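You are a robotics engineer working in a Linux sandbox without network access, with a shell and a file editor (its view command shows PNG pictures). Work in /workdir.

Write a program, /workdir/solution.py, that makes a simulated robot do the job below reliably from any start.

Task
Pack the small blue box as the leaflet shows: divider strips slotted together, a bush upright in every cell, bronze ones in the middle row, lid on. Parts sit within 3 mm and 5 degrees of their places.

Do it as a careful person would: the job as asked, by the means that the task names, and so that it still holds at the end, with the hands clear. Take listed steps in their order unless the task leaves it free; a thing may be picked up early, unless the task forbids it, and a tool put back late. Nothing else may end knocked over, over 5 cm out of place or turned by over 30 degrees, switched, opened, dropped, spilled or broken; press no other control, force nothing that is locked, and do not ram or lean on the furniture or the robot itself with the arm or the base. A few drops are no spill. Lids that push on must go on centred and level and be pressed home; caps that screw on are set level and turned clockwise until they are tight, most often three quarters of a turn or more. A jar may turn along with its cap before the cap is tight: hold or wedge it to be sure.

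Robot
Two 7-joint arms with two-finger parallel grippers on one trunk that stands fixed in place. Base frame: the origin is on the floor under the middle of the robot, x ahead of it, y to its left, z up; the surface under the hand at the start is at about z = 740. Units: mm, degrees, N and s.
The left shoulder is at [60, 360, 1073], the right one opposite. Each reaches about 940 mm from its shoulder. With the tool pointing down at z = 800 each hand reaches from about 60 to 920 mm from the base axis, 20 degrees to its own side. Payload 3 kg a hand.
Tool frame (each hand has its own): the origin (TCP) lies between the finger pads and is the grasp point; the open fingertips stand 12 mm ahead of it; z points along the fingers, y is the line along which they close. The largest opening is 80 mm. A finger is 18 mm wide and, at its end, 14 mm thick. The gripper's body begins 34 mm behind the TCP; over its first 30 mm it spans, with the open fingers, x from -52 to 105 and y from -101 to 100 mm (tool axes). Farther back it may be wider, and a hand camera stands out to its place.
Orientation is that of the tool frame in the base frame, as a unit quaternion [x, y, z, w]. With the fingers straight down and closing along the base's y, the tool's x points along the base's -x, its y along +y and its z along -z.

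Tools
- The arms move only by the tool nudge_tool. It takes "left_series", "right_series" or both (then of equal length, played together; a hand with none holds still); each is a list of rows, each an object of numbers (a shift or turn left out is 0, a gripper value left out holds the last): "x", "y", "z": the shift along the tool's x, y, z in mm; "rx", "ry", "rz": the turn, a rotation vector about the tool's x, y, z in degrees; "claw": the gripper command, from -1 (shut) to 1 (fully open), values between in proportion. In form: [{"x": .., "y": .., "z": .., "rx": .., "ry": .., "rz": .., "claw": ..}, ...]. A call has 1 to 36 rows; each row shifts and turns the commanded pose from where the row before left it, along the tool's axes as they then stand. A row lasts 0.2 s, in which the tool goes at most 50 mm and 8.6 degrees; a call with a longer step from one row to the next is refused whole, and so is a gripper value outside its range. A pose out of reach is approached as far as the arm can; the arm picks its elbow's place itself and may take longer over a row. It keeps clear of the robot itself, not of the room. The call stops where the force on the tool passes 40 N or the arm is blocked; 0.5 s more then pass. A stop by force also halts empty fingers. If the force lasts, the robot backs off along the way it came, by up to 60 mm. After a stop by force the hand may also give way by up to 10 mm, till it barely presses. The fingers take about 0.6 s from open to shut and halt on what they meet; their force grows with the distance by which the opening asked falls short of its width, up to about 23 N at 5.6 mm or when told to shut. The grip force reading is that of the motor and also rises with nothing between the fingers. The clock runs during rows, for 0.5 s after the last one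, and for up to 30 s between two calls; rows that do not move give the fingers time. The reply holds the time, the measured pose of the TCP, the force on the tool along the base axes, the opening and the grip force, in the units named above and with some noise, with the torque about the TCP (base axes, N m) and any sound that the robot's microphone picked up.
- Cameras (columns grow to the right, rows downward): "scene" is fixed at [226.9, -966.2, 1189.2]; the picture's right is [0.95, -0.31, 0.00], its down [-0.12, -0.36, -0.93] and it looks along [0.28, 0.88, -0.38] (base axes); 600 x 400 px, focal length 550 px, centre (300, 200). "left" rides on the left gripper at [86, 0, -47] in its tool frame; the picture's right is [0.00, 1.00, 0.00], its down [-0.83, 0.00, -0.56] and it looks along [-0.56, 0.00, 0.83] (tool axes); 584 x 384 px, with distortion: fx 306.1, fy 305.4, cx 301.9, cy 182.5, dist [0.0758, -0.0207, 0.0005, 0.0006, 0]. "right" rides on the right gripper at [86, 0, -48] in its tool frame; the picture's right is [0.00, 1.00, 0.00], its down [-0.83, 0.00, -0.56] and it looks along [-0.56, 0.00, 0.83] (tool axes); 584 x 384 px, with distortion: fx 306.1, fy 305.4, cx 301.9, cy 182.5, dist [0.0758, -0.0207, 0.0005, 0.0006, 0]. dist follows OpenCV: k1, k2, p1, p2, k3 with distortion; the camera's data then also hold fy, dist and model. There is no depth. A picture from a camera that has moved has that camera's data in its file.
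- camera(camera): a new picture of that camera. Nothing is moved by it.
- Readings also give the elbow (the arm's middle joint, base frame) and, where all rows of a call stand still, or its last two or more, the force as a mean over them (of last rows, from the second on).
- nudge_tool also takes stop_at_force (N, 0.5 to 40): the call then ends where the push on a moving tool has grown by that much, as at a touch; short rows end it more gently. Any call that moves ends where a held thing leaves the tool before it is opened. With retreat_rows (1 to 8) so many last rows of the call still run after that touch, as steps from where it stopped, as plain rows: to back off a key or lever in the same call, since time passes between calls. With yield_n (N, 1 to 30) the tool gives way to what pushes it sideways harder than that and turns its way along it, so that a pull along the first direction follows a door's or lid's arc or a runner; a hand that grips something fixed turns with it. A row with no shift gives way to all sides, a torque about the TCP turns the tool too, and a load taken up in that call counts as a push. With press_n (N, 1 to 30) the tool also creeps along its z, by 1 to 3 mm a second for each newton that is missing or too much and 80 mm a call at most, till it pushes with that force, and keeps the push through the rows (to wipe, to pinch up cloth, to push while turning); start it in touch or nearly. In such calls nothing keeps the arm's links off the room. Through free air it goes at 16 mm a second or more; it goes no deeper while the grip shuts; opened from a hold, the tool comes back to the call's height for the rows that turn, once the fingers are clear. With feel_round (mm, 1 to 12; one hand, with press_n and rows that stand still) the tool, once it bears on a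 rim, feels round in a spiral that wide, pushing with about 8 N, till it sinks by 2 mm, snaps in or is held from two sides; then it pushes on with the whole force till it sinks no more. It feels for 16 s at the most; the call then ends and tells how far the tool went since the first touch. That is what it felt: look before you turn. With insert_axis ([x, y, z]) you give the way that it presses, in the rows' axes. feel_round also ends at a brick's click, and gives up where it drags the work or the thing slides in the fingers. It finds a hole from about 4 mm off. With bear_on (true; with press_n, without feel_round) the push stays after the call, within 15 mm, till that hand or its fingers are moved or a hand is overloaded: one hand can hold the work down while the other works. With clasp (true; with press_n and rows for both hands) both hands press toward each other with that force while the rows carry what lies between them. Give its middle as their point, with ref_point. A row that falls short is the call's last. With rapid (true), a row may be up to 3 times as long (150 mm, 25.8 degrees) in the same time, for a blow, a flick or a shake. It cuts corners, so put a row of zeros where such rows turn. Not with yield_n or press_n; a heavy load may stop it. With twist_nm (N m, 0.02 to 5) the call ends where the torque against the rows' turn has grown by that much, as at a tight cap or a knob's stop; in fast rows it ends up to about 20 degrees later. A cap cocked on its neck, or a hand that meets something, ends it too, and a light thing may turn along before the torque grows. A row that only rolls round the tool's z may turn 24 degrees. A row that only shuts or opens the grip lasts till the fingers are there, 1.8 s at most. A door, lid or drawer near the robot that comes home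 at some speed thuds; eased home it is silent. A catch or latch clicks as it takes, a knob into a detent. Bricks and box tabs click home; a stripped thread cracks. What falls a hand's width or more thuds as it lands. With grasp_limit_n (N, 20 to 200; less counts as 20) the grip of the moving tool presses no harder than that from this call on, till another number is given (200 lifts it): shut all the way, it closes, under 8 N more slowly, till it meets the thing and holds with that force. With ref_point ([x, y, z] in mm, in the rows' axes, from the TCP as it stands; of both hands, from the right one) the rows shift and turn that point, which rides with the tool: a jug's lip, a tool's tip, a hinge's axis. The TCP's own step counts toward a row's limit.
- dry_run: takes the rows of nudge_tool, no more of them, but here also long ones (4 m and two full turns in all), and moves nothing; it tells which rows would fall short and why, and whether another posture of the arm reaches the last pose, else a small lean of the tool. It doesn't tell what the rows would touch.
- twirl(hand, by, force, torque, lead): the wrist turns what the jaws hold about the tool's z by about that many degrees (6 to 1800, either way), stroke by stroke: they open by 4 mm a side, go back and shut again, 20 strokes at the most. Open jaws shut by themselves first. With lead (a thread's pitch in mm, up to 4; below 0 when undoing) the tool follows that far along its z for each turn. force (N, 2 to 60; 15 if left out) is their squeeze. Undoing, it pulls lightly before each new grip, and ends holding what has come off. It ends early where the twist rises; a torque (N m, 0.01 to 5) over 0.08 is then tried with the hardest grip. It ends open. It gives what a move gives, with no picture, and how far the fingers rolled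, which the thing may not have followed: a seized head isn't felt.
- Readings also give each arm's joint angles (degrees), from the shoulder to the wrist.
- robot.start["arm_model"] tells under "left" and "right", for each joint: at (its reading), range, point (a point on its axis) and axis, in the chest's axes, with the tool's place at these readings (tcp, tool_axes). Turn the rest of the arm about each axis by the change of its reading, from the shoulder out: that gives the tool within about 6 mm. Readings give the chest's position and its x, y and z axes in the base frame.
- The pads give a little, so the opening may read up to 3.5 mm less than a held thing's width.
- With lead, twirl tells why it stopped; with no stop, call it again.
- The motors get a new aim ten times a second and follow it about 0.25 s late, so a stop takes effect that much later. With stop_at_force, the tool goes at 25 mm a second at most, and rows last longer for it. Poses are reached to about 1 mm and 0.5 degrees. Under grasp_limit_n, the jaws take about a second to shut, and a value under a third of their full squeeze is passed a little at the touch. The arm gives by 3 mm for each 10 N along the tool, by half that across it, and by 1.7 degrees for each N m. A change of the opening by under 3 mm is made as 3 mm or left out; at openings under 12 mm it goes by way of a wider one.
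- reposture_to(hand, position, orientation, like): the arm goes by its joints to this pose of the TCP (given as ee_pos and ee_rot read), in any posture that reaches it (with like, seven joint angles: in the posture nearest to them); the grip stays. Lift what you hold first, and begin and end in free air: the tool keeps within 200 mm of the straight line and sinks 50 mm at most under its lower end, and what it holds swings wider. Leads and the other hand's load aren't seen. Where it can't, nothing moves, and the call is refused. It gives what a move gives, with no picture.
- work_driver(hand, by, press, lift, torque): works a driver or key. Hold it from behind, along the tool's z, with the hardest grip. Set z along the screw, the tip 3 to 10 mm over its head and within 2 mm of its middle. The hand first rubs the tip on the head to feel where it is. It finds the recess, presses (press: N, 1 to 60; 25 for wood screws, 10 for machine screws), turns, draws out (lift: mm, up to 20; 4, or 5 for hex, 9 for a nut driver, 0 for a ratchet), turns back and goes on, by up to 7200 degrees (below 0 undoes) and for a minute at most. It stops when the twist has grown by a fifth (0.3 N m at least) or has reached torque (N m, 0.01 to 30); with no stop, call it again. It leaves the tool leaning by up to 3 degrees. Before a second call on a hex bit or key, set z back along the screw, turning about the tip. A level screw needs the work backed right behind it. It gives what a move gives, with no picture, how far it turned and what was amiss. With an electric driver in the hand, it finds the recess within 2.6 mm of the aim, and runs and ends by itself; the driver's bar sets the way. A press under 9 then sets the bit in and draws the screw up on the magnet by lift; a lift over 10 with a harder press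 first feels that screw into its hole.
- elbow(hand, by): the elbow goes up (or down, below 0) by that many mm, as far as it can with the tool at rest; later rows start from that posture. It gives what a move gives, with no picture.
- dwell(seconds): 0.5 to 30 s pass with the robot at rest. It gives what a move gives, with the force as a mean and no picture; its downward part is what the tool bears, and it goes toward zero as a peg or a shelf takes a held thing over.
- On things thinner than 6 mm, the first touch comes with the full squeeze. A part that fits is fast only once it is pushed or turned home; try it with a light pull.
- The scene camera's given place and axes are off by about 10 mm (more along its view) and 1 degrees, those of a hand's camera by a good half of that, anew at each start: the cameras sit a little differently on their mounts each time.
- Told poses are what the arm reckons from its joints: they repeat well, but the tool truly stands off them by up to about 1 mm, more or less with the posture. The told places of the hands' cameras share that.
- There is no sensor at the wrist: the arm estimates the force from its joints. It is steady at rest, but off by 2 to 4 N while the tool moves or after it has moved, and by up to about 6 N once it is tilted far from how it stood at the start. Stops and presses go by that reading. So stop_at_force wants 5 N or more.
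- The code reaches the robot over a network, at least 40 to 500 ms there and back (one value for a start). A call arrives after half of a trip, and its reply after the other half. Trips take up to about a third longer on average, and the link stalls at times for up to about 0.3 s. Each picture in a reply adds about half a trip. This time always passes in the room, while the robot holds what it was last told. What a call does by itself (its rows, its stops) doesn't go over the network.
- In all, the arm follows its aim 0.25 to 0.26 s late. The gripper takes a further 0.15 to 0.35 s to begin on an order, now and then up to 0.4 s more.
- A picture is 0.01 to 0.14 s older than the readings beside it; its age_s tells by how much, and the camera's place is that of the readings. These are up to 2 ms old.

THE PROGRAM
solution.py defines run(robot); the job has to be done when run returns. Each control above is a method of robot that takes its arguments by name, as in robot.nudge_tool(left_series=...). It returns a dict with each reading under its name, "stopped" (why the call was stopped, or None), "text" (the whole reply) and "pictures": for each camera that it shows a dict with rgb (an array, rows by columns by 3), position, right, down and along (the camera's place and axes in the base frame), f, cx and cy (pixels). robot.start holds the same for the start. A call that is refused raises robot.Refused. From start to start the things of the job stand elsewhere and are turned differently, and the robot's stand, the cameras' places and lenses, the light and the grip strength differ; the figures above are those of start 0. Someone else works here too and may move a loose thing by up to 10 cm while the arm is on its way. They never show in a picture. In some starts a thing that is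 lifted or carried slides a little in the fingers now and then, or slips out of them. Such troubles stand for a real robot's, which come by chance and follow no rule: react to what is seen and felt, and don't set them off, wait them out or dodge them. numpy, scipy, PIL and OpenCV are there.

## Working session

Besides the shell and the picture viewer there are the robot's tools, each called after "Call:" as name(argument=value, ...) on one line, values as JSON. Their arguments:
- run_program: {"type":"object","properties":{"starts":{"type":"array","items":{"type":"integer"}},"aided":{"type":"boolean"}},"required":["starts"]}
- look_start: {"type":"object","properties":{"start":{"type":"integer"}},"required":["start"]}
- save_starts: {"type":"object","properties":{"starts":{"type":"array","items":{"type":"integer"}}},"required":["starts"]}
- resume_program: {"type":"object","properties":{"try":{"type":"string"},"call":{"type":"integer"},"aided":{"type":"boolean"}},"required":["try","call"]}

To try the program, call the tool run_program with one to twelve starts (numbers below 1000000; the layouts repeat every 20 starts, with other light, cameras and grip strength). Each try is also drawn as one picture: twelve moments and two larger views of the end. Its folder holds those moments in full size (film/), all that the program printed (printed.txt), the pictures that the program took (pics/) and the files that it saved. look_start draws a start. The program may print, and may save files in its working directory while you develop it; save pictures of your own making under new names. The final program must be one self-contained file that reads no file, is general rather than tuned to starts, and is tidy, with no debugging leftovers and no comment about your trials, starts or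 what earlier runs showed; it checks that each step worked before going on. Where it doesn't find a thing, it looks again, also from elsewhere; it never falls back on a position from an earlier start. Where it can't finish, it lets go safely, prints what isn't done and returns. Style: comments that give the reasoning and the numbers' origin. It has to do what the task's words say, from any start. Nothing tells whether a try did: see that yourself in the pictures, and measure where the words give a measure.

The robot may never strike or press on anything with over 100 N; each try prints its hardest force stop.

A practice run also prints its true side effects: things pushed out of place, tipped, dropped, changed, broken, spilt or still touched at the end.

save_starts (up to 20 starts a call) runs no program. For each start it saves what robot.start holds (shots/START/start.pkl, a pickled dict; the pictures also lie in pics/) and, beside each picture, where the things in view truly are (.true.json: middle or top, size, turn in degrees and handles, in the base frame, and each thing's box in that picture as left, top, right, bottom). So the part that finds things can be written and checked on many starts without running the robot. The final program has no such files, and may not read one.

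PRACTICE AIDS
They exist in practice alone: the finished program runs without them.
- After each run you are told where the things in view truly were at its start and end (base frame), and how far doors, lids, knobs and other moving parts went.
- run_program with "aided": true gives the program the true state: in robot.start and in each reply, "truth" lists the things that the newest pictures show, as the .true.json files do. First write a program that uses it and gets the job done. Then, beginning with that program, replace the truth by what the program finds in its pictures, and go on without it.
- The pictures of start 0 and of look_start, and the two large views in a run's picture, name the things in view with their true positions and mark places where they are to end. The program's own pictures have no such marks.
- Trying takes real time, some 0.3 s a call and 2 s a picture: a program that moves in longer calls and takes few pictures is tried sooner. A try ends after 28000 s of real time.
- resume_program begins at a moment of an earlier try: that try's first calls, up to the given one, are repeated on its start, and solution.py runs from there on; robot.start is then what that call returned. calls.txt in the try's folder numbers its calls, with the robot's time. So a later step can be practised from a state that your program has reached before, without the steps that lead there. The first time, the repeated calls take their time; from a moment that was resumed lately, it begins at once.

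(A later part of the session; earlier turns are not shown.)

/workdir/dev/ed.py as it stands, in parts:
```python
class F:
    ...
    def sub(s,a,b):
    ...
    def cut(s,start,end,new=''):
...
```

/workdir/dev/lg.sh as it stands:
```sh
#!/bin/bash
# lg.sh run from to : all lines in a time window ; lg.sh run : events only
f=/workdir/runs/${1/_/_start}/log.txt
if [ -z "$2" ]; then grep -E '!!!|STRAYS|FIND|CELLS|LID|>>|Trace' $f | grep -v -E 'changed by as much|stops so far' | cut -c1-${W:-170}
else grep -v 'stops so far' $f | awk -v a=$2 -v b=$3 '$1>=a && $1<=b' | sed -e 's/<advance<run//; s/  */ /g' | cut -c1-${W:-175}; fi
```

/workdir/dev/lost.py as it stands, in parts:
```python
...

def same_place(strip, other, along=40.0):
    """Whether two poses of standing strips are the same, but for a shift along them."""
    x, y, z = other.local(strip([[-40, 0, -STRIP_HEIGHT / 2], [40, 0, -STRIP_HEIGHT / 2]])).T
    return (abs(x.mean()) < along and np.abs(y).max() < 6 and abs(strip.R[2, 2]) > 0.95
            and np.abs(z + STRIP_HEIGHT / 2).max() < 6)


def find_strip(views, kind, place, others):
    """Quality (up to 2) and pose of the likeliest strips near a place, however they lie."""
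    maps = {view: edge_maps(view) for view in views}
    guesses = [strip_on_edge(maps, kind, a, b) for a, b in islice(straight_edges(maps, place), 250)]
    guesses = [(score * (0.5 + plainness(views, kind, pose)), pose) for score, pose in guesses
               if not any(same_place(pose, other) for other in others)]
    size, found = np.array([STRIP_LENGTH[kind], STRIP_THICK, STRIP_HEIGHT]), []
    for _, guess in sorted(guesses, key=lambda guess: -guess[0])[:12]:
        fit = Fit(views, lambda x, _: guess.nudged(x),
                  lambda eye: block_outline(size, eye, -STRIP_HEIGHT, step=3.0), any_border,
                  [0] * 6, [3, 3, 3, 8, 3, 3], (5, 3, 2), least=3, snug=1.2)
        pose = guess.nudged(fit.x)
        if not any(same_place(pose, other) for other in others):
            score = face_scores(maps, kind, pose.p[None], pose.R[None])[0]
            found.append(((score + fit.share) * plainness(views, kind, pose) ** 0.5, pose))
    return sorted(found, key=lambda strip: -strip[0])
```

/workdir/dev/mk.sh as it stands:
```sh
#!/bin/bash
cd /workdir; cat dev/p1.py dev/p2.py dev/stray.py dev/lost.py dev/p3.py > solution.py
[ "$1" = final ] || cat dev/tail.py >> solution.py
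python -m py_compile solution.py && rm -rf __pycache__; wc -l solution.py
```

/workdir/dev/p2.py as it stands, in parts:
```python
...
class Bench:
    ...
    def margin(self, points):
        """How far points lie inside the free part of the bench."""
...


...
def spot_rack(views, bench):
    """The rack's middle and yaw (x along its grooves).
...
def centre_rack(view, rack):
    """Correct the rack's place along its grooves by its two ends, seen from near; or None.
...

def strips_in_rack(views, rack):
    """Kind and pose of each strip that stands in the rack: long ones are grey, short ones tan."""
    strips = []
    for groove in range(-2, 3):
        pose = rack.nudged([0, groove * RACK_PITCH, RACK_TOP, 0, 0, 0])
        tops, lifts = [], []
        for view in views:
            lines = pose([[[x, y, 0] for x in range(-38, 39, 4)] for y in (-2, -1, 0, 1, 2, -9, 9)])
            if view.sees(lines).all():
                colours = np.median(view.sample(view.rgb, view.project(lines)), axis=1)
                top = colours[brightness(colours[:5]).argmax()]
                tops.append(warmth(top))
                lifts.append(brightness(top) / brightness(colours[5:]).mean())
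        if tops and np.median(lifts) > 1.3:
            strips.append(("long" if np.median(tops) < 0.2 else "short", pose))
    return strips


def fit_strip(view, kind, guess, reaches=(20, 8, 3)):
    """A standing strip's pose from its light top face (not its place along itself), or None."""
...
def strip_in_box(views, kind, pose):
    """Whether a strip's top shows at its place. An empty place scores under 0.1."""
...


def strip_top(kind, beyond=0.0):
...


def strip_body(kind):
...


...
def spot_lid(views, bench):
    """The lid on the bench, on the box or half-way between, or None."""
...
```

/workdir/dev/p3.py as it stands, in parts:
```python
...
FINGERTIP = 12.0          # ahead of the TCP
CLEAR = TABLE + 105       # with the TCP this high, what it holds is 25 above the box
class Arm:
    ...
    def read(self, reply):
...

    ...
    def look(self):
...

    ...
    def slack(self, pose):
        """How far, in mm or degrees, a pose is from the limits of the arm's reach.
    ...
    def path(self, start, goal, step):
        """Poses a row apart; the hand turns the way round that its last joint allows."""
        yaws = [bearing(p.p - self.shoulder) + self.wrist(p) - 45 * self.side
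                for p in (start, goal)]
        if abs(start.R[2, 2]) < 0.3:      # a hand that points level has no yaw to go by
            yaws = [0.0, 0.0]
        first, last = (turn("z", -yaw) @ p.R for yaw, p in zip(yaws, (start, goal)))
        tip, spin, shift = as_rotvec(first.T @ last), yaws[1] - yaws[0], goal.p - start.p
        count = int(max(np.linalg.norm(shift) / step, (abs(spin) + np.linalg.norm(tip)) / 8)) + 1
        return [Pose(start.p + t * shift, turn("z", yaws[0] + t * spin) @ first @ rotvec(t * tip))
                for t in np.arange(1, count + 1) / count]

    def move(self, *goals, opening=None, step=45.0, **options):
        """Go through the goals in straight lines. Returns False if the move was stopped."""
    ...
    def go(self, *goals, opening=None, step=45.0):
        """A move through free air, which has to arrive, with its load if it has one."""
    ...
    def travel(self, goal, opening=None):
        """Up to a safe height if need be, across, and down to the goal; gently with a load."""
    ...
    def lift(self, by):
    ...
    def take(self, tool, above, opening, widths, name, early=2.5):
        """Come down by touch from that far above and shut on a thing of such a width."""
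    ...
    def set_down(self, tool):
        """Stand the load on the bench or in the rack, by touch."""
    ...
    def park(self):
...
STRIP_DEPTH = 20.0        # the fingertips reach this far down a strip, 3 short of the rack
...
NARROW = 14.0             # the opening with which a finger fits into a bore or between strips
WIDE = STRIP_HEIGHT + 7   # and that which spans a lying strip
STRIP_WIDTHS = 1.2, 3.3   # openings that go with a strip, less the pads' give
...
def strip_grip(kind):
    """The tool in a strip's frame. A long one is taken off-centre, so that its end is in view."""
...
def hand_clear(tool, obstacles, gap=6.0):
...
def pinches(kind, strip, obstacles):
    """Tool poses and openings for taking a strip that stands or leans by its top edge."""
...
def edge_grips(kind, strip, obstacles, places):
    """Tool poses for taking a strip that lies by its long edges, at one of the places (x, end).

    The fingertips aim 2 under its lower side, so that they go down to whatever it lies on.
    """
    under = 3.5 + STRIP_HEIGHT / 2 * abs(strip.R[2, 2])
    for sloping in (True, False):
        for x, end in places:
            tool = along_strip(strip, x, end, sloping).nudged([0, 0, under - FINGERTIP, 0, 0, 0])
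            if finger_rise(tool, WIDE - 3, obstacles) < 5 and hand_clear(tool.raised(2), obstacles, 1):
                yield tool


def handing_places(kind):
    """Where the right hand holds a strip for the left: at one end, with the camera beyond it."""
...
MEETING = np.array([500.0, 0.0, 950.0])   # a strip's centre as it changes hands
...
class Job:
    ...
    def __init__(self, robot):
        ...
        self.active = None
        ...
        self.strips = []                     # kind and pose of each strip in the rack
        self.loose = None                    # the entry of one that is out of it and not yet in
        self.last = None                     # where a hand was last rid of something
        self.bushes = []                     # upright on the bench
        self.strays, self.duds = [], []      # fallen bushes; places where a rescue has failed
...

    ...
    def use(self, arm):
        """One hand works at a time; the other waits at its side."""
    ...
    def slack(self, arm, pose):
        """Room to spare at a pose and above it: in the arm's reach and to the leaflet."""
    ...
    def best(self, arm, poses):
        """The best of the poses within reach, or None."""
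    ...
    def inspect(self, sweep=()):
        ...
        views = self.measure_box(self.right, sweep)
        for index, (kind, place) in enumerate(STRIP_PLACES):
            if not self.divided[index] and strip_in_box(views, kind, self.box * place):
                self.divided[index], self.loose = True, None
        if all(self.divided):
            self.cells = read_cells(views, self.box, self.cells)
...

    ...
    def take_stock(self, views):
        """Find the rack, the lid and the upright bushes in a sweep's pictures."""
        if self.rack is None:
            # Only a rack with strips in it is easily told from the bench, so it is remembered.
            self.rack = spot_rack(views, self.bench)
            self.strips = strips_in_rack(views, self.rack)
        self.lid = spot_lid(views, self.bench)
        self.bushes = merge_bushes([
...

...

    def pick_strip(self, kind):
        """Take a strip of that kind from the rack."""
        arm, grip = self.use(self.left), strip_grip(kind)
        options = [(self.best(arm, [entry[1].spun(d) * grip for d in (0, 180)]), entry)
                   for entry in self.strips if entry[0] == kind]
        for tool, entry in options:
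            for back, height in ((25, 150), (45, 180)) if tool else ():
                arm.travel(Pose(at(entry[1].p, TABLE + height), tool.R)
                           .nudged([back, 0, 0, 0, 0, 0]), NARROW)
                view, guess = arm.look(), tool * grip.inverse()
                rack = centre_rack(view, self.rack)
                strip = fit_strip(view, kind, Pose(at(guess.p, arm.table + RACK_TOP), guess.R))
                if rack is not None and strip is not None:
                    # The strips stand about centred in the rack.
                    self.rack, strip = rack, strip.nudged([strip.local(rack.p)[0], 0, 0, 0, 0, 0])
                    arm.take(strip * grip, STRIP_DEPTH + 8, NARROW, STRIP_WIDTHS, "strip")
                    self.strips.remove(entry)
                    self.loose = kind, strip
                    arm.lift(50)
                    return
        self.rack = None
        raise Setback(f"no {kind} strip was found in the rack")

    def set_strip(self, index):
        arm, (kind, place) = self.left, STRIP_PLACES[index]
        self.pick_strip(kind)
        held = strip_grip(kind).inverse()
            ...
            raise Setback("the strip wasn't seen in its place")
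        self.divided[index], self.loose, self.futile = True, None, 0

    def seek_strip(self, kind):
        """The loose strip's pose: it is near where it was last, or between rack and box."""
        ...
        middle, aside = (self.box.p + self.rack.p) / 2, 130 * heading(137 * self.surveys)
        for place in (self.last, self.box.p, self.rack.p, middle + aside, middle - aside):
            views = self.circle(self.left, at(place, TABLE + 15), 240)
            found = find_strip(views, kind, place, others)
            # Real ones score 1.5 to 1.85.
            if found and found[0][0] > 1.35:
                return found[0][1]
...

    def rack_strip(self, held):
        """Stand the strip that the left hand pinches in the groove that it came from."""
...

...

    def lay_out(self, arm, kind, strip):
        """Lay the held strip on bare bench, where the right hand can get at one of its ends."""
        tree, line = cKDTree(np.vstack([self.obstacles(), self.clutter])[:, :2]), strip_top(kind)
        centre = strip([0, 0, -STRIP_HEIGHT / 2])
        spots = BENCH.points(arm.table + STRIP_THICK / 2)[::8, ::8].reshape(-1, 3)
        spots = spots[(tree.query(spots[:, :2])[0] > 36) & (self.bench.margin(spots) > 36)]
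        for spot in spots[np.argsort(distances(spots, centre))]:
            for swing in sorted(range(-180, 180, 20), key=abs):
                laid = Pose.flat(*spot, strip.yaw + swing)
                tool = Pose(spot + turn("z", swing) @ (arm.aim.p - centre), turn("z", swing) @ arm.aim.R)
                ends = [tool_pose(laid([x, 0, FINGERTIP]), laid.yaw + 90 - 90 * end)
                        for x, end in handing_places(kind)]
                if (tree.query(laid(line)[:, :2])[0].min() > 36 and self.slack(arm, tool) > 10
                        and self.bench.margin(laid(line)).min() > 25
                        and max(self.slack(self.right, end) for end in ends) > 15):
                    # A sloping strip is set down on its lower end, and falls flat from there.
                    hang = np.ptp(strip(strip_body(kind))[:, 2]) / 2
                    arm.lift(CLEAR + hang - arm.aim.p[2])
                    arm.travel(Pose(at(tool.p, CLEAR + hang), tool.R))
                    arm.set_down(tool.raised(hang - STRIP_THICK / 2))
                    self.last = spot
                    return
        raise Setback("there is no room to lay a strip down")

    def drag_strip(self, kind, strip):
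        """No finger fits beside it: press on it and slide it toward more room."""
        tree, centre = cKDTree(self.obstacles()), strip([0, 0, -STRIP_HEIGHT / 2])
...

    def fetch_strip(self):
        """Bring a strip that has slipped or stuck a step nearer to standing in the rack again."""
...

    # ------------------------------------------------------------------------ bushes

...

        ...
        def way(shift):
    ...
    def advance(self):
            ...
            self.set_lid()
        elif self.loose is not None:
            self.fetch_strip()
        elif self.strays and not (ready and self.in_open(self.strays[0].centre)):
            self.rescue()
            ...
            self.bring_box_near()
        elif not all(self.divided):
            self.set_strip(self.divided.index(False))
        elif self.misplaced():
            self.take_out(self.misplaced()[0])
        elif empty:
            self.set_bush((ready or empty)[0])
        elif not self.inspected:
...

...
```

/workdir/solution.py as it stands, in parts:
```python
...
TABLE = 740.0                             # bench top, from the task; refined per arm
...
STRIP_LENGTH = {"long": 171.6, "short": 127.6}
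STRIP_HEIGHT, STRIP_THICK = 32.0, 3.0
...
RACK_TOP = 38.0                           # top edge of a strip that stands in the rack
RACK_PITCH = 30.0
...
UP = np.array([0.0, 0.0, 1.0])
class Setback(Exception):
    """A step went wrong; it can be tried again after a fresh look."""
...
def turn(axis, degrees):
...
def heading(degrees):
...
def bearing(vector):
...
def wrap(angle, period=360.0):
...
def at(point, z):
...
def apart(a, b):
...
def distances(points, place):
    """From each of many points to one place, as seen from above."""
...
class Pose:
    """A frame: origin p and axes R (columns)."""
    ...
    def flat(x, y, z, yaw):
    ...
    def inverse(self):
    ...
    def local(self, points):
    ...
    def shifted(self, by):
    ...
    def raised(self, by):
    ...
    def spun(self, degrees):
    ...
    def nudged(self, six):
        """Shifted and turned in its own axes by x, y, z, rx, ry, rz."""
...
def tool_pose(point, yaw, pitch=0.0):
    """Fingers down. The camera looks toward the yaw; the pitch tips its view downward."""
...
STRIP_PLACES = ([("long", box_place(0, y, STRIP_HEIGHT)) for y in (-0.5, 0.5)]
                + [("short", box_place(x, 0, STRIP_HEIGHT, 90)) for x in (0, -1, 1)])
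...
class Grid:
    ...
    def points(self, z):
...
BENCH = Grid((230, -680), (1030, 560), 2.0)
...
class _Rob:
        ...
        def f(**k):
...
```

```bash
cd /workdir; W=150 dev/lg.sh 018_54 676 760 | grep -v -E 'LOOK|circle'; for s in 55 56 57 58; do echo == $s; W=190 dev/lg.sh 018_$s | grep -v CELLS | head -24; done
```

```text
 684.7 L _nudge<park<use 17 [579.4 480.5 998.6] w 79.6 F [-0.9 0.9 -0.5] q [ 17 3 -30 127 2 51 -14] 
 690.3 R _nudge<travel<fetch_strip 25 [745.8 -90.3 795.5] w 39.1 F [-1.3 -0.2 0.7] q [ -11 68 49 73 -53 62 -122] 
 691.4 R _nudge<take<fetch_strip 2 [745.4 -91. 775.3] w 39.1 F [-0.9 0.8 0.9] q [ -10 70 48 73 -53 60 -122] 
 693.8 R _nudge<lower<take 9 [745.8 -90. 753.2] w 39.0 F [-2.1 0.9 4.4] q [ -9 72 47 71 -54 59 -122] 
 694.9 R _nudge<grip<_grip2 1 [745.7 -90.3 753.2] w 31.0 F [-2.8 2.1 5.6] q [ -9 72 47 71 -54 59 -122] 
 697.2 R _nudge<lift<lay_out 8 [746. -90.9 846.1] w 31.0 F [-0.6 1.1 -1. ] q [ -13 64 52 75 -51 65 -122] 
 698.2 R _nudge<travel<lay_out 2 [745.3 -89.2 846.9] w 31.0 F [-1.1 1.1 0.4] q [ -12 64 52 75 -50 65 -122] 
 699.9 R _nudge<travel<set_down 5 [744.8 -88.8 785.9] w 31.0 F [-1.4 0.4 1.5] q [ -10 68 48 73 -52 61 -122] 
 703.2 R _nudge<lower<set_down 14 [745.2 -89. 753.1] w 31.0 F [-2.7 1.8 0.7] q [ -9 72 46 71 -53 59 -122] STOP
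 703.2 >> stopped in row 14 (right hand): the force on the tool passed its limit at 40 N (the readings are from after the stop); the commanded pose is
 704.5 R _nudge<grip<_grip2 1 [745.2 -89.1 753.1] w 39.1 F [-2.5 1.2 0.3] q [ -9 72 46 71 -53 59 -122] 
 706.1 R _nudge<lift<let_go 5 [745. -89.2 803.1] w 39.1 F [-1.3 0.5 -1.3] q [ -10 66 48 74 -51 61 -122] 
 711.8 R _nudge<park<use 25 [ 579. -480.4 1000.6] w 39.1 F [-0.5 2.1 -0.9] q [-53 3 40 127 -2 50 -11] 
 721.8 FIND long [('1.75', 'P[741.1 -90. 742.5] r[166.2 0.1 -95.6]')] truth [(742.0, -89.0, 741.0, -14.0, 90), (743.0, -88.0, 741.0, -14.0, 90)]
 730.1 L _nudge<park<use 17 [579.4 480.4 999.5] w 79.6 F [-1.1 -0.2 0.8] q [ 28 3 -42 127 3 51 -15] 
 735.7 R _nudge<travel<fetch_strip 25 [745.1 -91.4 795.9] w 39.1 F [-1.5 2. 0.9] q [ -11 68 49 74 -52 61 -122] 
 736.8 R _nudge<take<fetch_strip 2 [745.2 -90.8 775. ] w 39.1 F [-0.7 0.8 -0.1] q [ -10 69 47 73 -53 60 -122] 
 739.3 R _nudge<lower<take 9 [745.4 -90.9 753.2] w 38.9 F [-2.6 -0.3 5.4] q [ -9 71 46 72 -54 58 -122] 
 740.5 R _nudge<grip<_grip2 1 [745.6 -90.7 753.2] w 31.0 F [-1.3 -0.1 5.2] q [ -9 71 46 72 -54 58 -122] 
 742.9 R _nudge<lift<lay_out 8 [745. -90.8 845.5] w 31.0 F [-0.7 2.5 -0.2] q [ -13 63 51 76 -51 64 -122] 
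 744.0 R _nudge<travel<lay_out 2 [746.1 -89.5 845.7] w 31.0 F [-1.1 1.6 -0.3] q [ -12 63 51 75 -51 65 -122] 
 745.6 R _nudge<travel<set_down 5 [745.4 -88.9 786.2] w 31.0 F [-0.7 0. 0.4] q [ -10 68 48 73 -52 60 -122] 
 749.2 R _nudge<lower<set_down 14 [745.9 -88.9 753.1] w 31.0 F [-2.1 1.1 1.4] q [ -9 72 46 71 -53 58 -122] STOP
 749.2 >> stopped in row 14 (right hand): the force on the tool changed by as much as was asked; the commanded pose now lies on the row's line, as far
 750.4 R _nudge<grip<_grip2 1 [745.9 -88.9 753.1] w 39.1 F [-1.8 1.4 0.9] q [ -9 72 46 71 -53 58 -122] 
 752.0 R _nudge<lift<let_go 5 [745.8 -88.8 802.8] w 39.1 F [-2. 0.6 -1.6] q [ -10 66 48 74 -51 61 -122] 
 757.7 R _nudge<park<use 25 [ 580.1 -480.4 999. ] w 39.1 F [-2.1 1.2 -0.6] q [-53 3 40 127 -2 51 -11] 
== 55
 187.2 !!! Setback a part slipped out of the left hand
 263.1 FIND long [('1.50', 'P[664.1  69.1 755.5] r[45.3 -0.1 27.2]')] truth [(664.0, 69.0, 755.0, -135.0, 27)]
 303.7 FIND long [('1.01', 'P[594.9 251.8 762.6] r[-109.9    0.2    1.5]')] truth []
 325.2 FIND long [('1.13', 'P[741.6 -68.7 774.4] r[-135.2   -0.1 -145.2]')] truth []
 345.9 FIND long [('1.40', 'P[623.2 241.  767.7] r[70.2  0.9  1.2]')] truth []
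 356.7      >> stopped in row 4 (left hand): the force on the tool passed its limit at 40 N (the readings are from after the stop); the commanded pose is now the measured one
 376.5 FIND long [('1.15', 'P[595.1 251.  762.4] r[-110.     0.2   -0.7]')] truth []
 398.6 FIND long [('0.90', 'P[742.  -67.7 774.2] r[-135.2   -0.  -148. ]')] truth []
 419.8 FIND long [('1.18', 'P[628.5 237.6 763.8] r[ 70.   -0.1 156.2]')] truth []
 442.2 FIND long [('1.04', 'P[625.5 238.1 771.4] r[-110.     0.5   -6. ]')] truth []
 464.8 FIND long [('1.10', 'P[638.3  34.9 757.2] r[ 44.8  -0.  160.3]')] truth []
 464.8 !!! Setback a loose long strip wasn't found
 544.2 FIND long [('1.13', 'P[ 385.3 -105.1  775.1] r[ 73.8 -32.6  99.6]')] truth []
 565.7 FIND long [('0.98', 'P[476.9 -32.5 760.9] r[  4.  -33.3 -97.2]')] truth []
 586.3 FIND long [('1.40', 'P[595.7 251.2 762.4] r[-110.2   -0.3    1.5]')] truth []
 605.6 !!! Setback a part slipped out of the left hand
 676.0 !!! Setback a part slipped out of the left hand
 754.7 FIND long [('1.80', 'P[644.4 137.  756.3] r[-121.2    0.3   -0.4]')] truth [(644.0, 137.0, 756.0, -121.0, 0)]
 793.8 FIND long [('1.39', 'P[623.9 240.5 762.9] r[70.  -0.2 -0.4]')] truth []
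== 56
  95.5 !!! Setback a part slipped out of the left hand
 172.7 FIND long [('1.84', 'P[551.4 166.6 742.3] r[71.4 -0.3 86.1]')] truth [(552.0, 166.0, 741.0, -109.0, 90)]
 206.9 FIND long [('1.78', 'P[558.4 157.1 742.1] r[-107.6    0.1  -84.5]')] truth [(559.0, 157.0, 741.0, -108.0, 90)]
 239.1 FIND long [('1.83', 'P[559.6 144.7 742.1] r[71.  -0.3 87.2]')] truth [(560.0, 145.0, 741.0, -109.0, 90)]
 271.8 FIND long [('1.75', 'P[561.1 128.7 741.4] r[68.5 -0.5 95.5]')] truth [(561.0, 129.0, 741.0, -112.0, 90)]
 305.2 FIND long [('1.76', 'P[553.7 115.6 741.8] r[67.3 -0.1 89.4]')] truth [(554.0, 116.0, 741.0, -113.0, 90)]
 338.6 FIND long [('1.82', 'P[542.6  95.8 742. ] r[66.8 -0.2 87. ]')] truth [(543.0, 96.0, 741.0, -113.0, 90)]
 371.4 FIND long [('1.77', 'P[543.3  80.2 742.1] r[65.9 -0.  84.8]')] truth [(544.0, 80.0, 741.0, -114.0, 90)]
 404.2 FIND long [('1.81', 'P[536.   63.9 742.4] r[-114.2    0.3  -86.1]')] truth [(536.0, 64.0, 741.0, -114.0, 90)]
 435.6 FIND long [('1.84', 'P[545.1  78.5 741.9] r[64.8  0.  86.3]')] truth [(545.0, 78.0, 741.0, -115.0, 90)]
 469.3 FIND long [('1.80', 'P[534.8  58.7 742.3] r[-115.4    0.3  -85.2]')] truth [(535.0, 59.0, 741.0, -115.0, 90)]
 503.6 FIND long [('1.77', 'P[546.   75.2 741.5] r[64.4  0.1 95. ]')] truth [(545.0, 75.0, 741.0, -116.0, 90)]
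 536.5 FIND long [('1.80', 'P[534.8  55.5 742.1] r[64.1 -0.1 87.8]')] truth [(535.0, 56.0, 741.0, -116.0, 90)]
 570.8 FIND long [('1.86', 'P[535.5  76.6 742.4] r[64.3 -0.  84.7]')] truth [(536.0, 76.0, 741.0, -116.0, 90)]
 602.9 FIND long [('1.76', 'P[537.4  63.6 741.8] r[-115.3    0.   -94.6]')] truth [(537.0, 64.0, 741.0, -115.0, 90)]
 636.0 FIND long [('1.83', 'P[538.3  84.7 742.7] r[-115.1    0.1  -85.4]')] truth [(538.0, 84.0, 741.0, -115.0, 90)]
 668.1 FIND long [('1.80', 'P[540.2  65.5 741.5] r[-114.7    0.1  -86.8]')] truth [(540.0, 65.0, 741.0, -115.0, 90)]
 701.2 FIND long [('1.83', 'P[540.1  86.6 742.5] r[65.3  0.1 84.1]')] truth [(540.0, 86.0, 741.0, -115.0, 90)]
== 57
  90.3 !!! Setback a part slipped out of the left hand
 166.8 FIND long [('1.65', 'P[579.2 140.3 742. ] r[-128.4   -0.2  -86.1]')] truth [(579.0, 140.0, 741.0, -129.0, 90)]
 199.2 FIND long [('1.79', 'P[562.4 140.1 742.1] r[51.4 -0.2 92.3]')] truth [(562.0, 140.0, 741.0, -129.0, 90)]
 232.1 FIND long [('1.81', 'P[545.3 140.2 742.1] r[-128.5    0.3  -90.5]')] truth [(545.0, 140.0, 741.0, -129.0, 90)]
 265.1 FIND long [('1.81', 'P[524.2 140.7 742.8] r[51.2 -0.2 95.4]')] truth [(524.0, 141.0, 741.0, -129.0, 90)]
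 342.5 FIND long [('1.41', 'P[498.2 329.2 762. ] r[-67.5  -0.2  -0.7]')] truth []
 365.9 !!! Setback a part slipped out of the left hand
 441.8 FIND long [('1.84', 'P[639.   57.1 769.2] r[ 57.  -15.3  83.9]')] truth [(639.0, 58.0, 768.0, 57.0, 88)]
 484.9 FIND long [('1.83', 'P[519.9 123.2 742.5] r[-123.     0.2  -84.4]')] truth [(520.0, 124.0, 741.0, 57.0, 90)]
 519.0 FIND long [('1.87', 'P[502.3 123.3 742.3] r[56.9 -0.2 85. ]')] truth [(502.0, 124.0, 741.0, 57.0, 90)]
 553.3 FIND long [('1.87', 'P[493.8 139.8 742.5] r[57.  -0.1 84.1]')] truth [(494.0, 140.0, 741.0, 57.0, 90)]
 587.8 FIND long [('1.79', 'P[495.1 118.5 741.9] r[-122.6    0.4  -94.8]')] truth [(495.0, 119.0, 741.0, 57.0, 90)]
 619.4 FIND long [('1.88', 'P[495.8 136.4 742. ] r[-122.7    0.2  -86.5]')] truth [(496.0, 137.0, 741.0, 57.0, 90)]
 653.8 FIND long [('1.79', 'P[487.9 120.2 741.7] r[-122.2    0.3  -86. ]')] truth [(488.0, 120.0, 741.0, 58.0, 90)]
 686.5 FIND long [('1.87', 'P[488.9 138.  742.6] r[-122.3    0.2  -84.7]')] truth [(489.0, 138.0, 741.0, 58.0, 90)]
 701.7      >> stopped in row 9 (left hand): the force on the tool passed its limit at 40 N (the readings are from after the stop); the commanded pose is now the measured one
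 728.3 FIND long [('1.86', 'P[486.2 135.3 742.2] r[57.6 -0.1 84.8]')] truth [(486.0, 135.0, 741.0, 58.0, 90)]
 808.0 FIND long [('1.26', 'P[499.8 331.  767.6] r[112.8  -0.2   6.5]')] truth []
 831.7 FIND long [('1.17', 'P[799.8 -24.7 763.4] r[ 90.9   0.6 -22.4]')] truth []
 853.0 FIND long [('1.56', 'P[498.5 330.5 762.3] r[112.9   0.1  -0.1]')] truth []
== 58
 197.9 !!! Setback a part slipped out of the left hand
 282.5 FIND long [('1.58', 'P[704.3  37.1 785.1] r[118.5 -18.1   1. ]')] truth [(704.0, 38.0, 785.0, -61.0, 18)]
 326.4 FIND long [('1.28', 'P[614.4 212.2 761.4] r[98.2  1.2  5.4]')] truth []
 351.7 FIND long [('0.94', 'P[662.  169.3 791.2] r[-83.3  -0.1 -38. ]')] truth []
 376.8 FIND long [('1.23', 'P[646.4 216.  769.7] r[-82.6   0.2   0. ]')] truth []
 401.9 FIND long [('1.39', 'P[615.7 212.  762.8] r[-82.8   0.4  -4.3]')] truth []
 505.6 !!! Setback a part slipped out of the left hand
 597.9 FIND short [('1.71', 'P[618.2 104.6 751.4] r[ 54.3  -6.5 -88.9]')] truth [(618.0, 105.0, 750.0, -126.0, 84)]
 623.2 !!! Setback the fingers missed the fallen strip
 716.7 FIND short [('1.76', 'P[616.4 105.9 750.8] r[-134.3    6.2   77.7]')] truth [(616.0, 106.0, 750.0, -134.0, 82)]
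 751.6 FIND short [('1.66', 'P[612.2  94.7 741.9] r[-134.9    0.4   89.4]')] truth [(612.0, 95.0, 741.0, -135.0, 90)]
 788.0 FIND short [('1.70', 'P[602.   76.1 741.7] r[-135.3    0.5   90. ]')] truth [(602.0, 77.0, 741.0, -135.0, 90)]
 824.3 FIND short [('1.65', 'P[613.4  95.  742.1] r[-135.2   -0.1   90.1]')] truth [(614.0, 95.0, 741.0, -135.0, 90)]
 859.6 FIND short [('1.71', 'P[603.4  76.1 741.6] r[ 44.8   0.1 -89.9]')] truth [(603.0, 76.0, 741.0, -135.0, 90)]
 895.3 FIND short [('1.71', 'P[614.6  92.7 741.7] r[ 45.2  -0.2 -90.4]')] truth [(615.0, 93.0, 741.0, -135.0, 90)]
 931.5 FIND short [('1.63', 'P[597.   80.5 741.8] r[-135.1    0.9   89. ]')] truth [(597.0, 81.0, 741.0, -135.0, 90)]
 967.4 FIND short [('1.65', 'P[616.7  91.  742. ] r[-135.3   -0.1   89.8]')] truth [(617.0, 91.0, 741.0, -135.0, 90)]
1003.4 FIND short [('1.69', 'P[598.5  78.6 741.8] r[-135.6    0.9   89.6]')] truth [(599.0, 79.0, 741.0, -135.0, 90)]
1037.8 FIND short [('1.74', 'P[615.7  87.2 741.9] r[-135.8    0.1   89.9]')] truth [(616.0, 87.0, 741.0, -136.0, 90)]
1073.6 FIND short [('1.73', 'P[598.3  75.1 742. ] r[-136.1    0.5   90.1]')] truth [(599.0, 75.0, 741.0, -136.0, 90)]
1104.0 Traceback (most recent call last):
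```

```bash
cd /workdir; W=150 dev/lg.sh 018_53 404 450 | grep -v -E 'LOOK|circle'; cat /tmp/ik.py | head -40
```

```text
 413.0 L _nudge<park<use 10 [579.9 480. 999.3] w 79.7 F [-2.1 0.4 0.2] q [ -9 2 -4 127 0 51 -13] 
 418.4 R _nudge<travel<fetch_strip 23 [392.2 327.4 793.8] w 39.0 F [0.4 1.1 1.4] q [ 47 64 27 64 -30 58 38] 
 419.7 R _nudge<travel<fetch_strip 2 [392.9 328.6 794.9] w 39.0 F [0.2 1.2 1.3] q [ 47 64 27 64 -30 58 38] 
 420.9 R _nudge<take<fetch_strip 2 [393.4 328.5 774.2] w 39.0 F [ 0. 0.3 -0.1] q [ 47 67 29 62 -32 58 39] 
 423.5 R _nudge<lower<take 9 [394.7 328.3 751.9] w 39.0 F [-0.5 -1.5 5.3] q [ 47 70 28 60 -32 57 38] 
 425.0 R _nudge<grip<_grip2 1 [395. 328.7 751.9] w 30.7 F [-0.4 -0.3 5.4] q [ 47 70 28 60 -32 57 38] 
 428.2 R _nudge<lift<hand_over 12 [394. 328.3 904.4] w 30.7 F [-0.3 1.1 1.4] q [ 45 55 31 65 -27 67 37] 
 433.5 R swing<hand_over<fetch_strip 0 [425.2 14.9 949.5] w 30.7 F [ 0.9 -1.4 0.7] q [-33 24 64 149 132 61 -90] 
 434.7 R _nudge<hand_over<fetch_strip 2 [425.2 15.3 950.4] w 30.7 F [ 2. -1.5 0.1] q [-33 24 64 149 133 62 -91] 
 441.9 L _nudge<hand_over<fetch_strip 31 [572.3 -23.9 997.2] w 20.5 F [ 0. 0.3 -0.1] q [ 15 22 24 103 -10 58 -154] 
 443.1 L _nudge<take<hand_over 2 [572.7 -23.2 986. ] w 20.5 F [-0.3 0. 0.9] q [ 15 22 24 103 -11 57 -154] 
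 446.1 L _nudge<lower<take 11 [572.9 -23.5 957.8] w 20.5 F [-0.8 0.4 2.3] q [ 15 25 24 104 -12 54 -154] 
 447.4 L _nudge<grip<_grip2 1 [573. -23.4 958. ] w 2.6 F [-0.7 0.8 2.3] q [ 15 24 24 104 -12 54 -154] 
 449.3 R _nudge<grip<_grip2 1 [425.2 14.9 950.4] w 48.6 F [ 1.7 -1.4 0.8] q [-33 24 64 149 133 62 -91] 
exec(open('dev/vw.py').read())
from scipy.optimize import least_squares
m=pickle.load(open('shots/0/start.pkl','rb'))['arm_model']['right']
def fk(q):
    T=Pose(m['tcp'],np.array(m['tool_axes']).T)
    for i in range(6,-1,-1):
        R=rotvec(np.array(m['axis'][i])*(q[i]-m['at'][i])); p=np.array(m['point'][i]); T=Pose(p-R@p,R)*T
    return T.raised(1073)
lo,hi=np.array(m['range']).T; like=np.array([-13,15,0,110,0,55,-13.])
for P in ([430,20,950],[450,0,950],[575,-25,950]):
  for d in (72,):
    for s in (1,-1):
        z=heading(d); y=s*UP; G=Pose(P,np.array([np.cross(y,z),y,z]).T); best=None
        for k in range(8):
            q0=(like+np.random.default_rng(k).normal(0,40,7)).clip(lo+1,hi-1)
            r=least_squares(lambda q:np.r_[fk(q).p-G.p,3*as_rotvec(fk(q).R.T@G.R),0.003*(q-like)],q0,bounds=(lo,hi))
            if best is None or r.cost<best.cost: best=r
        print(P,d,s,np.round(best.x),'margin %.0f'%np.minimum(best.x-lo,hi-best.x).min(),'%.2f'%best.cost)
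```

```bash
cd /workdir; cat dev/ed.py; python - <<'E'
exec(open('/workdir/dev/ed.py').read())
with F('p2.py') as f:
    f.sub('''def strips_in_rack(views, rack):
    """Kind and pose of each strip that stands in the rack: long ones are grey, short ones tan."""
    strips = []
    for groove in range(-2, 3):
        pose = rack.nudged([0, groove * RACK_PITCH, RACK_TOP, 0, 0, 0])
        tops, lifts = [], []
''','''def grooves(rack):
    """The poses that strips have in the rack."""
    return [rack.nudged([0, groove * RACK_PITCH, RACK_TOP, 0, 0, 0]) for groove in range(-2, 3)]


def strips_in_rack(views, rack):
    """Kind and pose of each strip that stands in the rack: long ones are grey, short ones tan."""
    strips = []
    for pose in grooves(rack):
        tops, lifts = [], []
''')
with F('lost.py') as f:
    f.cut('def same_place(', 'def find_strip(', '''def same_place(strip, other):
    """Whether two poses of standing strips are the same, but for what is hard to see from above:
    their height and a shift along them."""
    x, y, z = other.local(strip([[-40, 0, -STRIP_HEIGHT / 2], [40, 0, -STRIP_HEIGHT / 2]])).T
    return (abs(x.mean()) < 40 and np.abs(y).max() < 6 and abs(strip.R[2, 2]) > 0.9
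            and np.abs(z + STRIP_HEIGHT / 2).max() < 11)


def lying(centre, across):
    """The pose of a strip that lies flat with its top edge to that side."""
    return Pose(centre + STRIP_HEIGHT / 2 * across, np.array([np.cross(UP, across), UP, across]).T)


''')
with F('p3.py') as f:
    f.sub('''        if abs(start.R[2, 2]) < 0.3:      # a hand that points level has no yaw to go by
''','''        if max(start.R[2, 2], goal.R[2, 2]) > -0.3:      # a level hand has no yaw to go by
''')
    f.sub('''    The fingertips aim 2 under its lower side, so that they go down to whatever it lies on.
    """''','''    The fingertips aim 2 under its lower side, so that they go down to whatever it lies on. With
    them on the bench, the gripper's body is just level with the top of the box.
    """''')
    f.sub('''hand_clear(tool.raised(2), obstacles, 1)''','''hand_clear(tool.raised(4), obstacles, 0)''')
    f.sub('''        self.loose = None                    # the entry of one that is out of it and not yet in
        self.last = None                     # where a hand was last rid of something
''','''        self.last = None                     # where a hand was last rid of something
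''')
    f.sub('''        for index, (kind, place) in enumerate(STRIP_PLACES):
            if not self.divided[index] and strip_in_box(views, kind, self.box * place):
                self.divided[index], self.loose = True, None
''','''        self.divided = [done or strip_in_box(views, kind, self.box * place)
                        for (kind, place), done in zip(STRIP_PLACES, self.divided)]
''')
    f.cut('        if self.rack is None:\n            # Only', '        self.lid = spot_lid(views', '''        if not all(self.divided):
            # Its place is only given up for one at which more strips are seen to stand.
            racks = [rack for rack in (self.rack, spot_rack(views, self.bench)) if rack]
            self.rack = max(racks, key=lambda rack: len(strips_in_rack(views, rack)))
            self.strips = strips_in_rack(views, self.rack)
''')
    f.cut('    def pick_strip(self', '    def set_strip(self', '''    def pick_strip(self, kind):
        """Take a strip of that kind from the rack."""
        arm, grip = self.use(self.left), strip_grip(kind)
        options = [(self.best(arm, [entry[1].spun(d) * grip for d in (0, 180)]), entry)
                   for entry in self.strips if entry[0] == kind]
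        for tool, entry in options:
            for back, height in ((25, 150), (45, 180)) if tool else ():
                arm.travel(Pose(at(entry[1].p, TABLE + height), tool.R)
                           .nudged([back, 0, 0, 0, 0, 0]), NARROW)
                view, guess = arm.look(), tool * grip.inverse()
                rack = centre_rack(view, self.rack)
                strip = fit_strip(view, kind, Pose(at(guess.p, arm.table + RACK_TOP), guess.R))
                if rack is not None and strip is not None:
                    # The strips stand about centred in the rack, and they show its grooves best.
                    along, across, _ = strip.local(rack.p)
                    strip = strip.nudged([along, 0, 0, 0, 0, 0])
                    self.rack = strip.nudged(
                        [0, across - wrap(across, RACK_PITCH), -RACK_TOP, 0, 0, 0])
                    arm.take(strip * grip, STRIP_DEPTH + 8, NARROW, STRIP_WIDTHS, "strip")
                    self.strips.remove(entry)
                    arm.lift(50)
                    return
        self.rack = None
        raise Setback(f"no {kind} strip was found in the rack")

''')
    f.sub('''        self.divided[index], self.loose, self.futile = True, None, 0
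''','''        self.divided[index], self.futile = True, 0

    def loose_kind(self):
        """The kind of a strip that is neither in the box nor in the rack, or None."""
        needed = [kind for (kind, _), done in zip(STRIP_PLACES, self.divided) if not done]
        racked = [kind for kind, _ in self.strips]
        return next((kind for kind in needed if needed.count(kind) > racked.count(kind)), None)
''')
    f.sub('''            # Real ones score 1.5 to 1.85.
            if found and found[0][0] > 1.35:''','''            # Real ones score 1.5 to 1.85.
            if found and found[0][0] > 1.42:''')
    f.sub('''        for place in (self.last, self.box.p, self.rack.p, middle + aside, middle - aside):
''','''        places = [self.last, self.box.p, self.rack.p, middle + aside, middle - aside]
        for place in places[self.last is None:]:
''')
    f.cut('    def rack_strip(self', '    def lay_out(self', '''    def racking_pose(self, grip):
        """The left hand's pose for standing a strip, held by that grip, in an empty groove."""
        tool = self.best(self.left, [
            groove.spun(d) * grip for groove in grooves(self.rack) for d in (0, 180)
            if all(apart(groove.p, pose.p) > RACK_PITCH / 2 for _, pose in self.strips)])
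        if tool is None:
            raise Setback("the rack is out of reach")
        return tool

    def hand_over(self, kind, strip):
        """The right hand, which has taken a flat strip by its edges, turns it upright; the left
        pinches its other end and stands it in the rack."""
        left, right = self.left, self.right
        x, _, z = right.aim.local(strip([0, 0, -STRIP_HEIGHT / 2]))
        up = np.sign(strip.R[:, 2] @ right.aim.R[:, 1])
        # Pointing at 72 degrees, the arm has 20 to spare in every joint, either way up.
        axes = np.array([np.cross(up * UP, heading(72)), up * UP, heading(72)]).T
        giver = Pose(MEETING - axes @ [x, 0, z], axes)
        hanging = giver.nudged([0, 0, -40, 90 * up, 0, 0])
        grip = tool_pose([STRIP_LENGTH[kind] / 2 - 10, 0, FINGERTIP - STRIP_DEPTH], 180)
        taker = Pose.flat(*MEETING, bearing(-axes[:, 0])).raised(STRIP_HEIGHT / 2) * grip
        above, home = taker.raised(40), self.racking_pose(grip)
        right.lift(CLEAR + 30 - right.aim.p[2])
        right.go(hanging, giver, step=35.0)
        try:
            left.go(above.shifted(160 * axes[:, 2]), above, opening=20)
            left.take(taker, 28, 20, STRIP_WIDTHS, "strip")
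            left.origin, right.origin, self.active = (home, 20), None, left
            right.grip(WIDE + 10)
        finally:
            # Whichever hand has it, the other gets out of the way.
            right.move(giver.shifted(-40 * axes[:, 2]), step=15.0)
            left.move(above, above.shifted(160 * axes[:, 2]))
            right.move(hanging)
            (right if self.active is left else left).park()
        left.set_down(home)

''')
    f.cut('    def lay_out(self', '    def drag_strip(self', '''    def lay_out(self, arm, kind, strip):
        """Lay the held strip on bare bench, where the right hand can get at one of its ends."""
        obstacles, centre = self.obstacles(), strip([0, 0, -STRIP_HEIGHT / 2])
        tree = cKDTree(np.vstack([obstacles, self.clutter])[:, :2])
        spots = BENCH.points(arm.table + STRIP_THICK / 2)[::8, ::8].reshape(-1, 3)
        spots = spots[(tree.query(spots[:, :2])[0] > 42) & (self.bench.margin(spots) > 42)
                      & (distances(spots, centre) > 30)]
        for spot in spots[np.argsort(distances(spots, centre))]:
            for swing in sorted(range(-180, 180, 20), key=abs):
                laid, spin = lying(spot, heading(strip.yaw + swing - 90)), turn("z", swing)
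                line = laid(strip_top(kind) - STRIP_HEIGHT / 2 * UP)
                tool = Pose(spot + spin @ (arm.aim.p - centre), spin @ arm.aim.R)
                if (tree.query(line[:, :2])[0].min() > 42 and self.bench.margin(line).min() > 25
                        and self.slack(arm, tool) > 10
                        and any(self.slack(self.right, end) > 20 for end in
                                edge_grips(kind, laid, obstacles, handing_places(kind)))):
                    # A sloping strip is set down on its lower end, and falls flat from there.
                    hang = np.ptp(strip(strip_body(kind))[:, 2]) / 2
                    arm.lift(CLEAR + hang - arm.aim.p[2])
                    arm.travel(Pose(at(tool.p, CLEAR + hang), tool.R))
                    arm.set_down(tool.raised(hang - STRIP_THICK / 2 + 1))
                    self.last = spot
                    return
        raise Setback("there is no room to lay a strip down")

''')
    f.cut('    def fetch_strip(self', '    # ------------------------------------------------------------------------ bushes', '''    def fetch_strip(self, kind):
        """Bring a strip that has slipped or stuck a step nearer to standing in the rack again."""
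        self.futile += 0.5
        strip, obstacles = self.seek_strip(kind), self.obstacles()
        self.last = centre = strip([0, 0, -STRIP_HEIGHT / 2])
        half, plans = STRIP_LENGTH[kind] / 2 - 10, []
        if abs(strip.R[2, 1]) > np.cos(np.radians(9)):
            # The fit tilts a flat strip by up to 5 degrees, taking its thickness for width.
            across = heading(strip.yaw + 90)
            strip = lying(centre, across * np.sign(across @ strip.R[:, 2]))
            plans += [("hand", self.right, tool, WIDE)
                      for tool in edge_grips(kind, strip, obstacles, handing_places(kind))][:2]
        if strip.R[2, 2] > 0.68:
            grips = list(pinches(kind, strip, obstacles))
            plans += [("rack", self.left, *grip) for grip in grips]
        else:
            places = [(x, end) for x in sorted(np.arange(-half, half, 8), key=abs)
                      for end in (1, -1)]
            grips = [(tool, WIDE) for tool in edge_grips(kind, strip, obstacles, places)]
        plans += [("bench", arm, *grip) for grip in grips for arm in (self.left, self.right)]
        plans = [plan for plan in plans if self.slack(*plan[1:3]) > 0]
        # Where grips have failed before, others are taken.
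        skip = sum(apart(dud, centre) < 8 for dud in self.duds) ** 2
        self.duds.append(centre)
        if skip >= len(plans):
            self.drag_strip(kind, strip)
            return
        goal, arm, tool, opening = plans[skip]
        self.use(arm).travel(tool.raised(45), opening)
        arm.take(tool, 24, opening, STRIP_WIDTHS if goal == "rack" else
                 (STRIP_HEIGHT - 4 if goal == "hand" else 1.2, STRIP_HEIGHT + 1.5),
                 "fallen strip", early=5)
        self.duds.pop()
        if goal == "bench":
            self.lay_out(arm, kind, strip)
            return
        if goal == "hand":
            self.hand_over(kind, strip)
        else:
            # The pads have stood it upright between them.
            x, _, z = arm.aim.local(strip.p)
            arm.lift(CLEAR + 35 - arm.aim.p[2])
            arm.set_down(self.racking_pose(tool_pose([x, 0, z], 0)))
        self.last, self.surveyed = self.rack.p, False

''')
    f.sub('''        elif self.loose is not None:
            self.fetch_strip()
''','''        elif self.loose_kind():
            self.fetch_strip(self.loose_kind())
''')
E
dev/mk.sh; grep -n "loose" solution.py | head -30
```

```text
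class F:
    def __init__(s,p): s.p='/workdir/dev/'+p; s.t=open(s.p).read()
    def sub(s,a,b):
        assert s.t.count(a)==1,(s.t.count(a),a); s.t=s.t.replace(a,b); return s
    def cut(s,start,end,new=''):
        i=s.t.index(start); j=s.t.index(end,i) if end else len(s.t); s.t=s.t[:i]+new+s.t[j:]; return s
    def __enter__(s): return s
    def __exit__(s,e,*a):
        if e is None: open(s.p,'w').write(s.t)
2259 solution.py
806:    loose = 0.01 if on_bench(guess) else 8
808:              [10, 10, loose, loose, loose, 10], (10, 5, 2.5), least=12, snug=1.5)
1687:    def loose_kind(self):
1694:        """The loose strip's pose: it is near where it was last, or between rack and box."""
1705:        raise Setback(f"a loose {kind} strip wasn't found")
2139:        elif self.loose_kind():
2140:            self.fetch_strip(self.loose_kind())
```

```bash
cd /workdir; python - <<'E'
exec(open('/workdir/dev/ed.py').read())
with F('lost.py') as f:
    f.cut('def same_place(', 'def lying(', '''def same_place(strip, other, along=40.0):
    """Whether two poses of standing strips are the same, but for what is hard to see from above:
    their height and a shift along them."""
    x, y, z = other.local(strip([[-40, 0, -STRIP_HEIGHT / 2], [40, 0, -STRIP_HEIGHT / 2]])).T
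    return (abs(x.mean()) < along and np.abs(y).max() < 6 and abs(strip.R[2, 2]) > 0.9
            and np.abs(z + STRIP_HEIGHT / 2).max() < 11)


''')
with F('p3.py') as f:
    f.sub('''            right.grip(WIDE + 10)
        finally:
            # Whichever hand has it, the other gets out of the way.
            right.move(giver.shifted(-40 * axes[:, 2]), step=15.0)
''','''            right.grip(WIDE + 10)
            right.go(giver.shifted(-40 * axes[:, 2]), step=15.0)
        finally:
            # Whichever hand has it, the other gets out of the way.
''')
    f.sub('''        self.last = None                     # where''','''        self.last = self.left.pose.p         # where''')
    f.sub('''        places = [self.last, self.box.p, self.rack.p, middle + aside, middle - aside]
        for place in places[self.last is None:]:
''','''        for place in (self.last, self.box.p, self.rack.p, middle + aside, middle - aside):
''')
    f.sub('''        if not all(self.divided):
            # Its place''','''        if self.rack is None or not all(self.divided):
            # Its place''')
    f.sub('''        half, plans = STRIP_LENGTH[kind] / 2 - 10, []
''','''        for groove in grooves(self.rack):
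            if same_place(strip, groove, 8) and strip.R[2, 2] > 0:
                self.strips.insert(0, (kind, groove))
                return
        half, plans = STRIP_LENGTH[kind] / 2 - 10, []
''')
E
dev/mk.sh; cat dev/x_slip.py dev/x_sdrop2.py >> solution.py
```

```text
2262 solution.py
```

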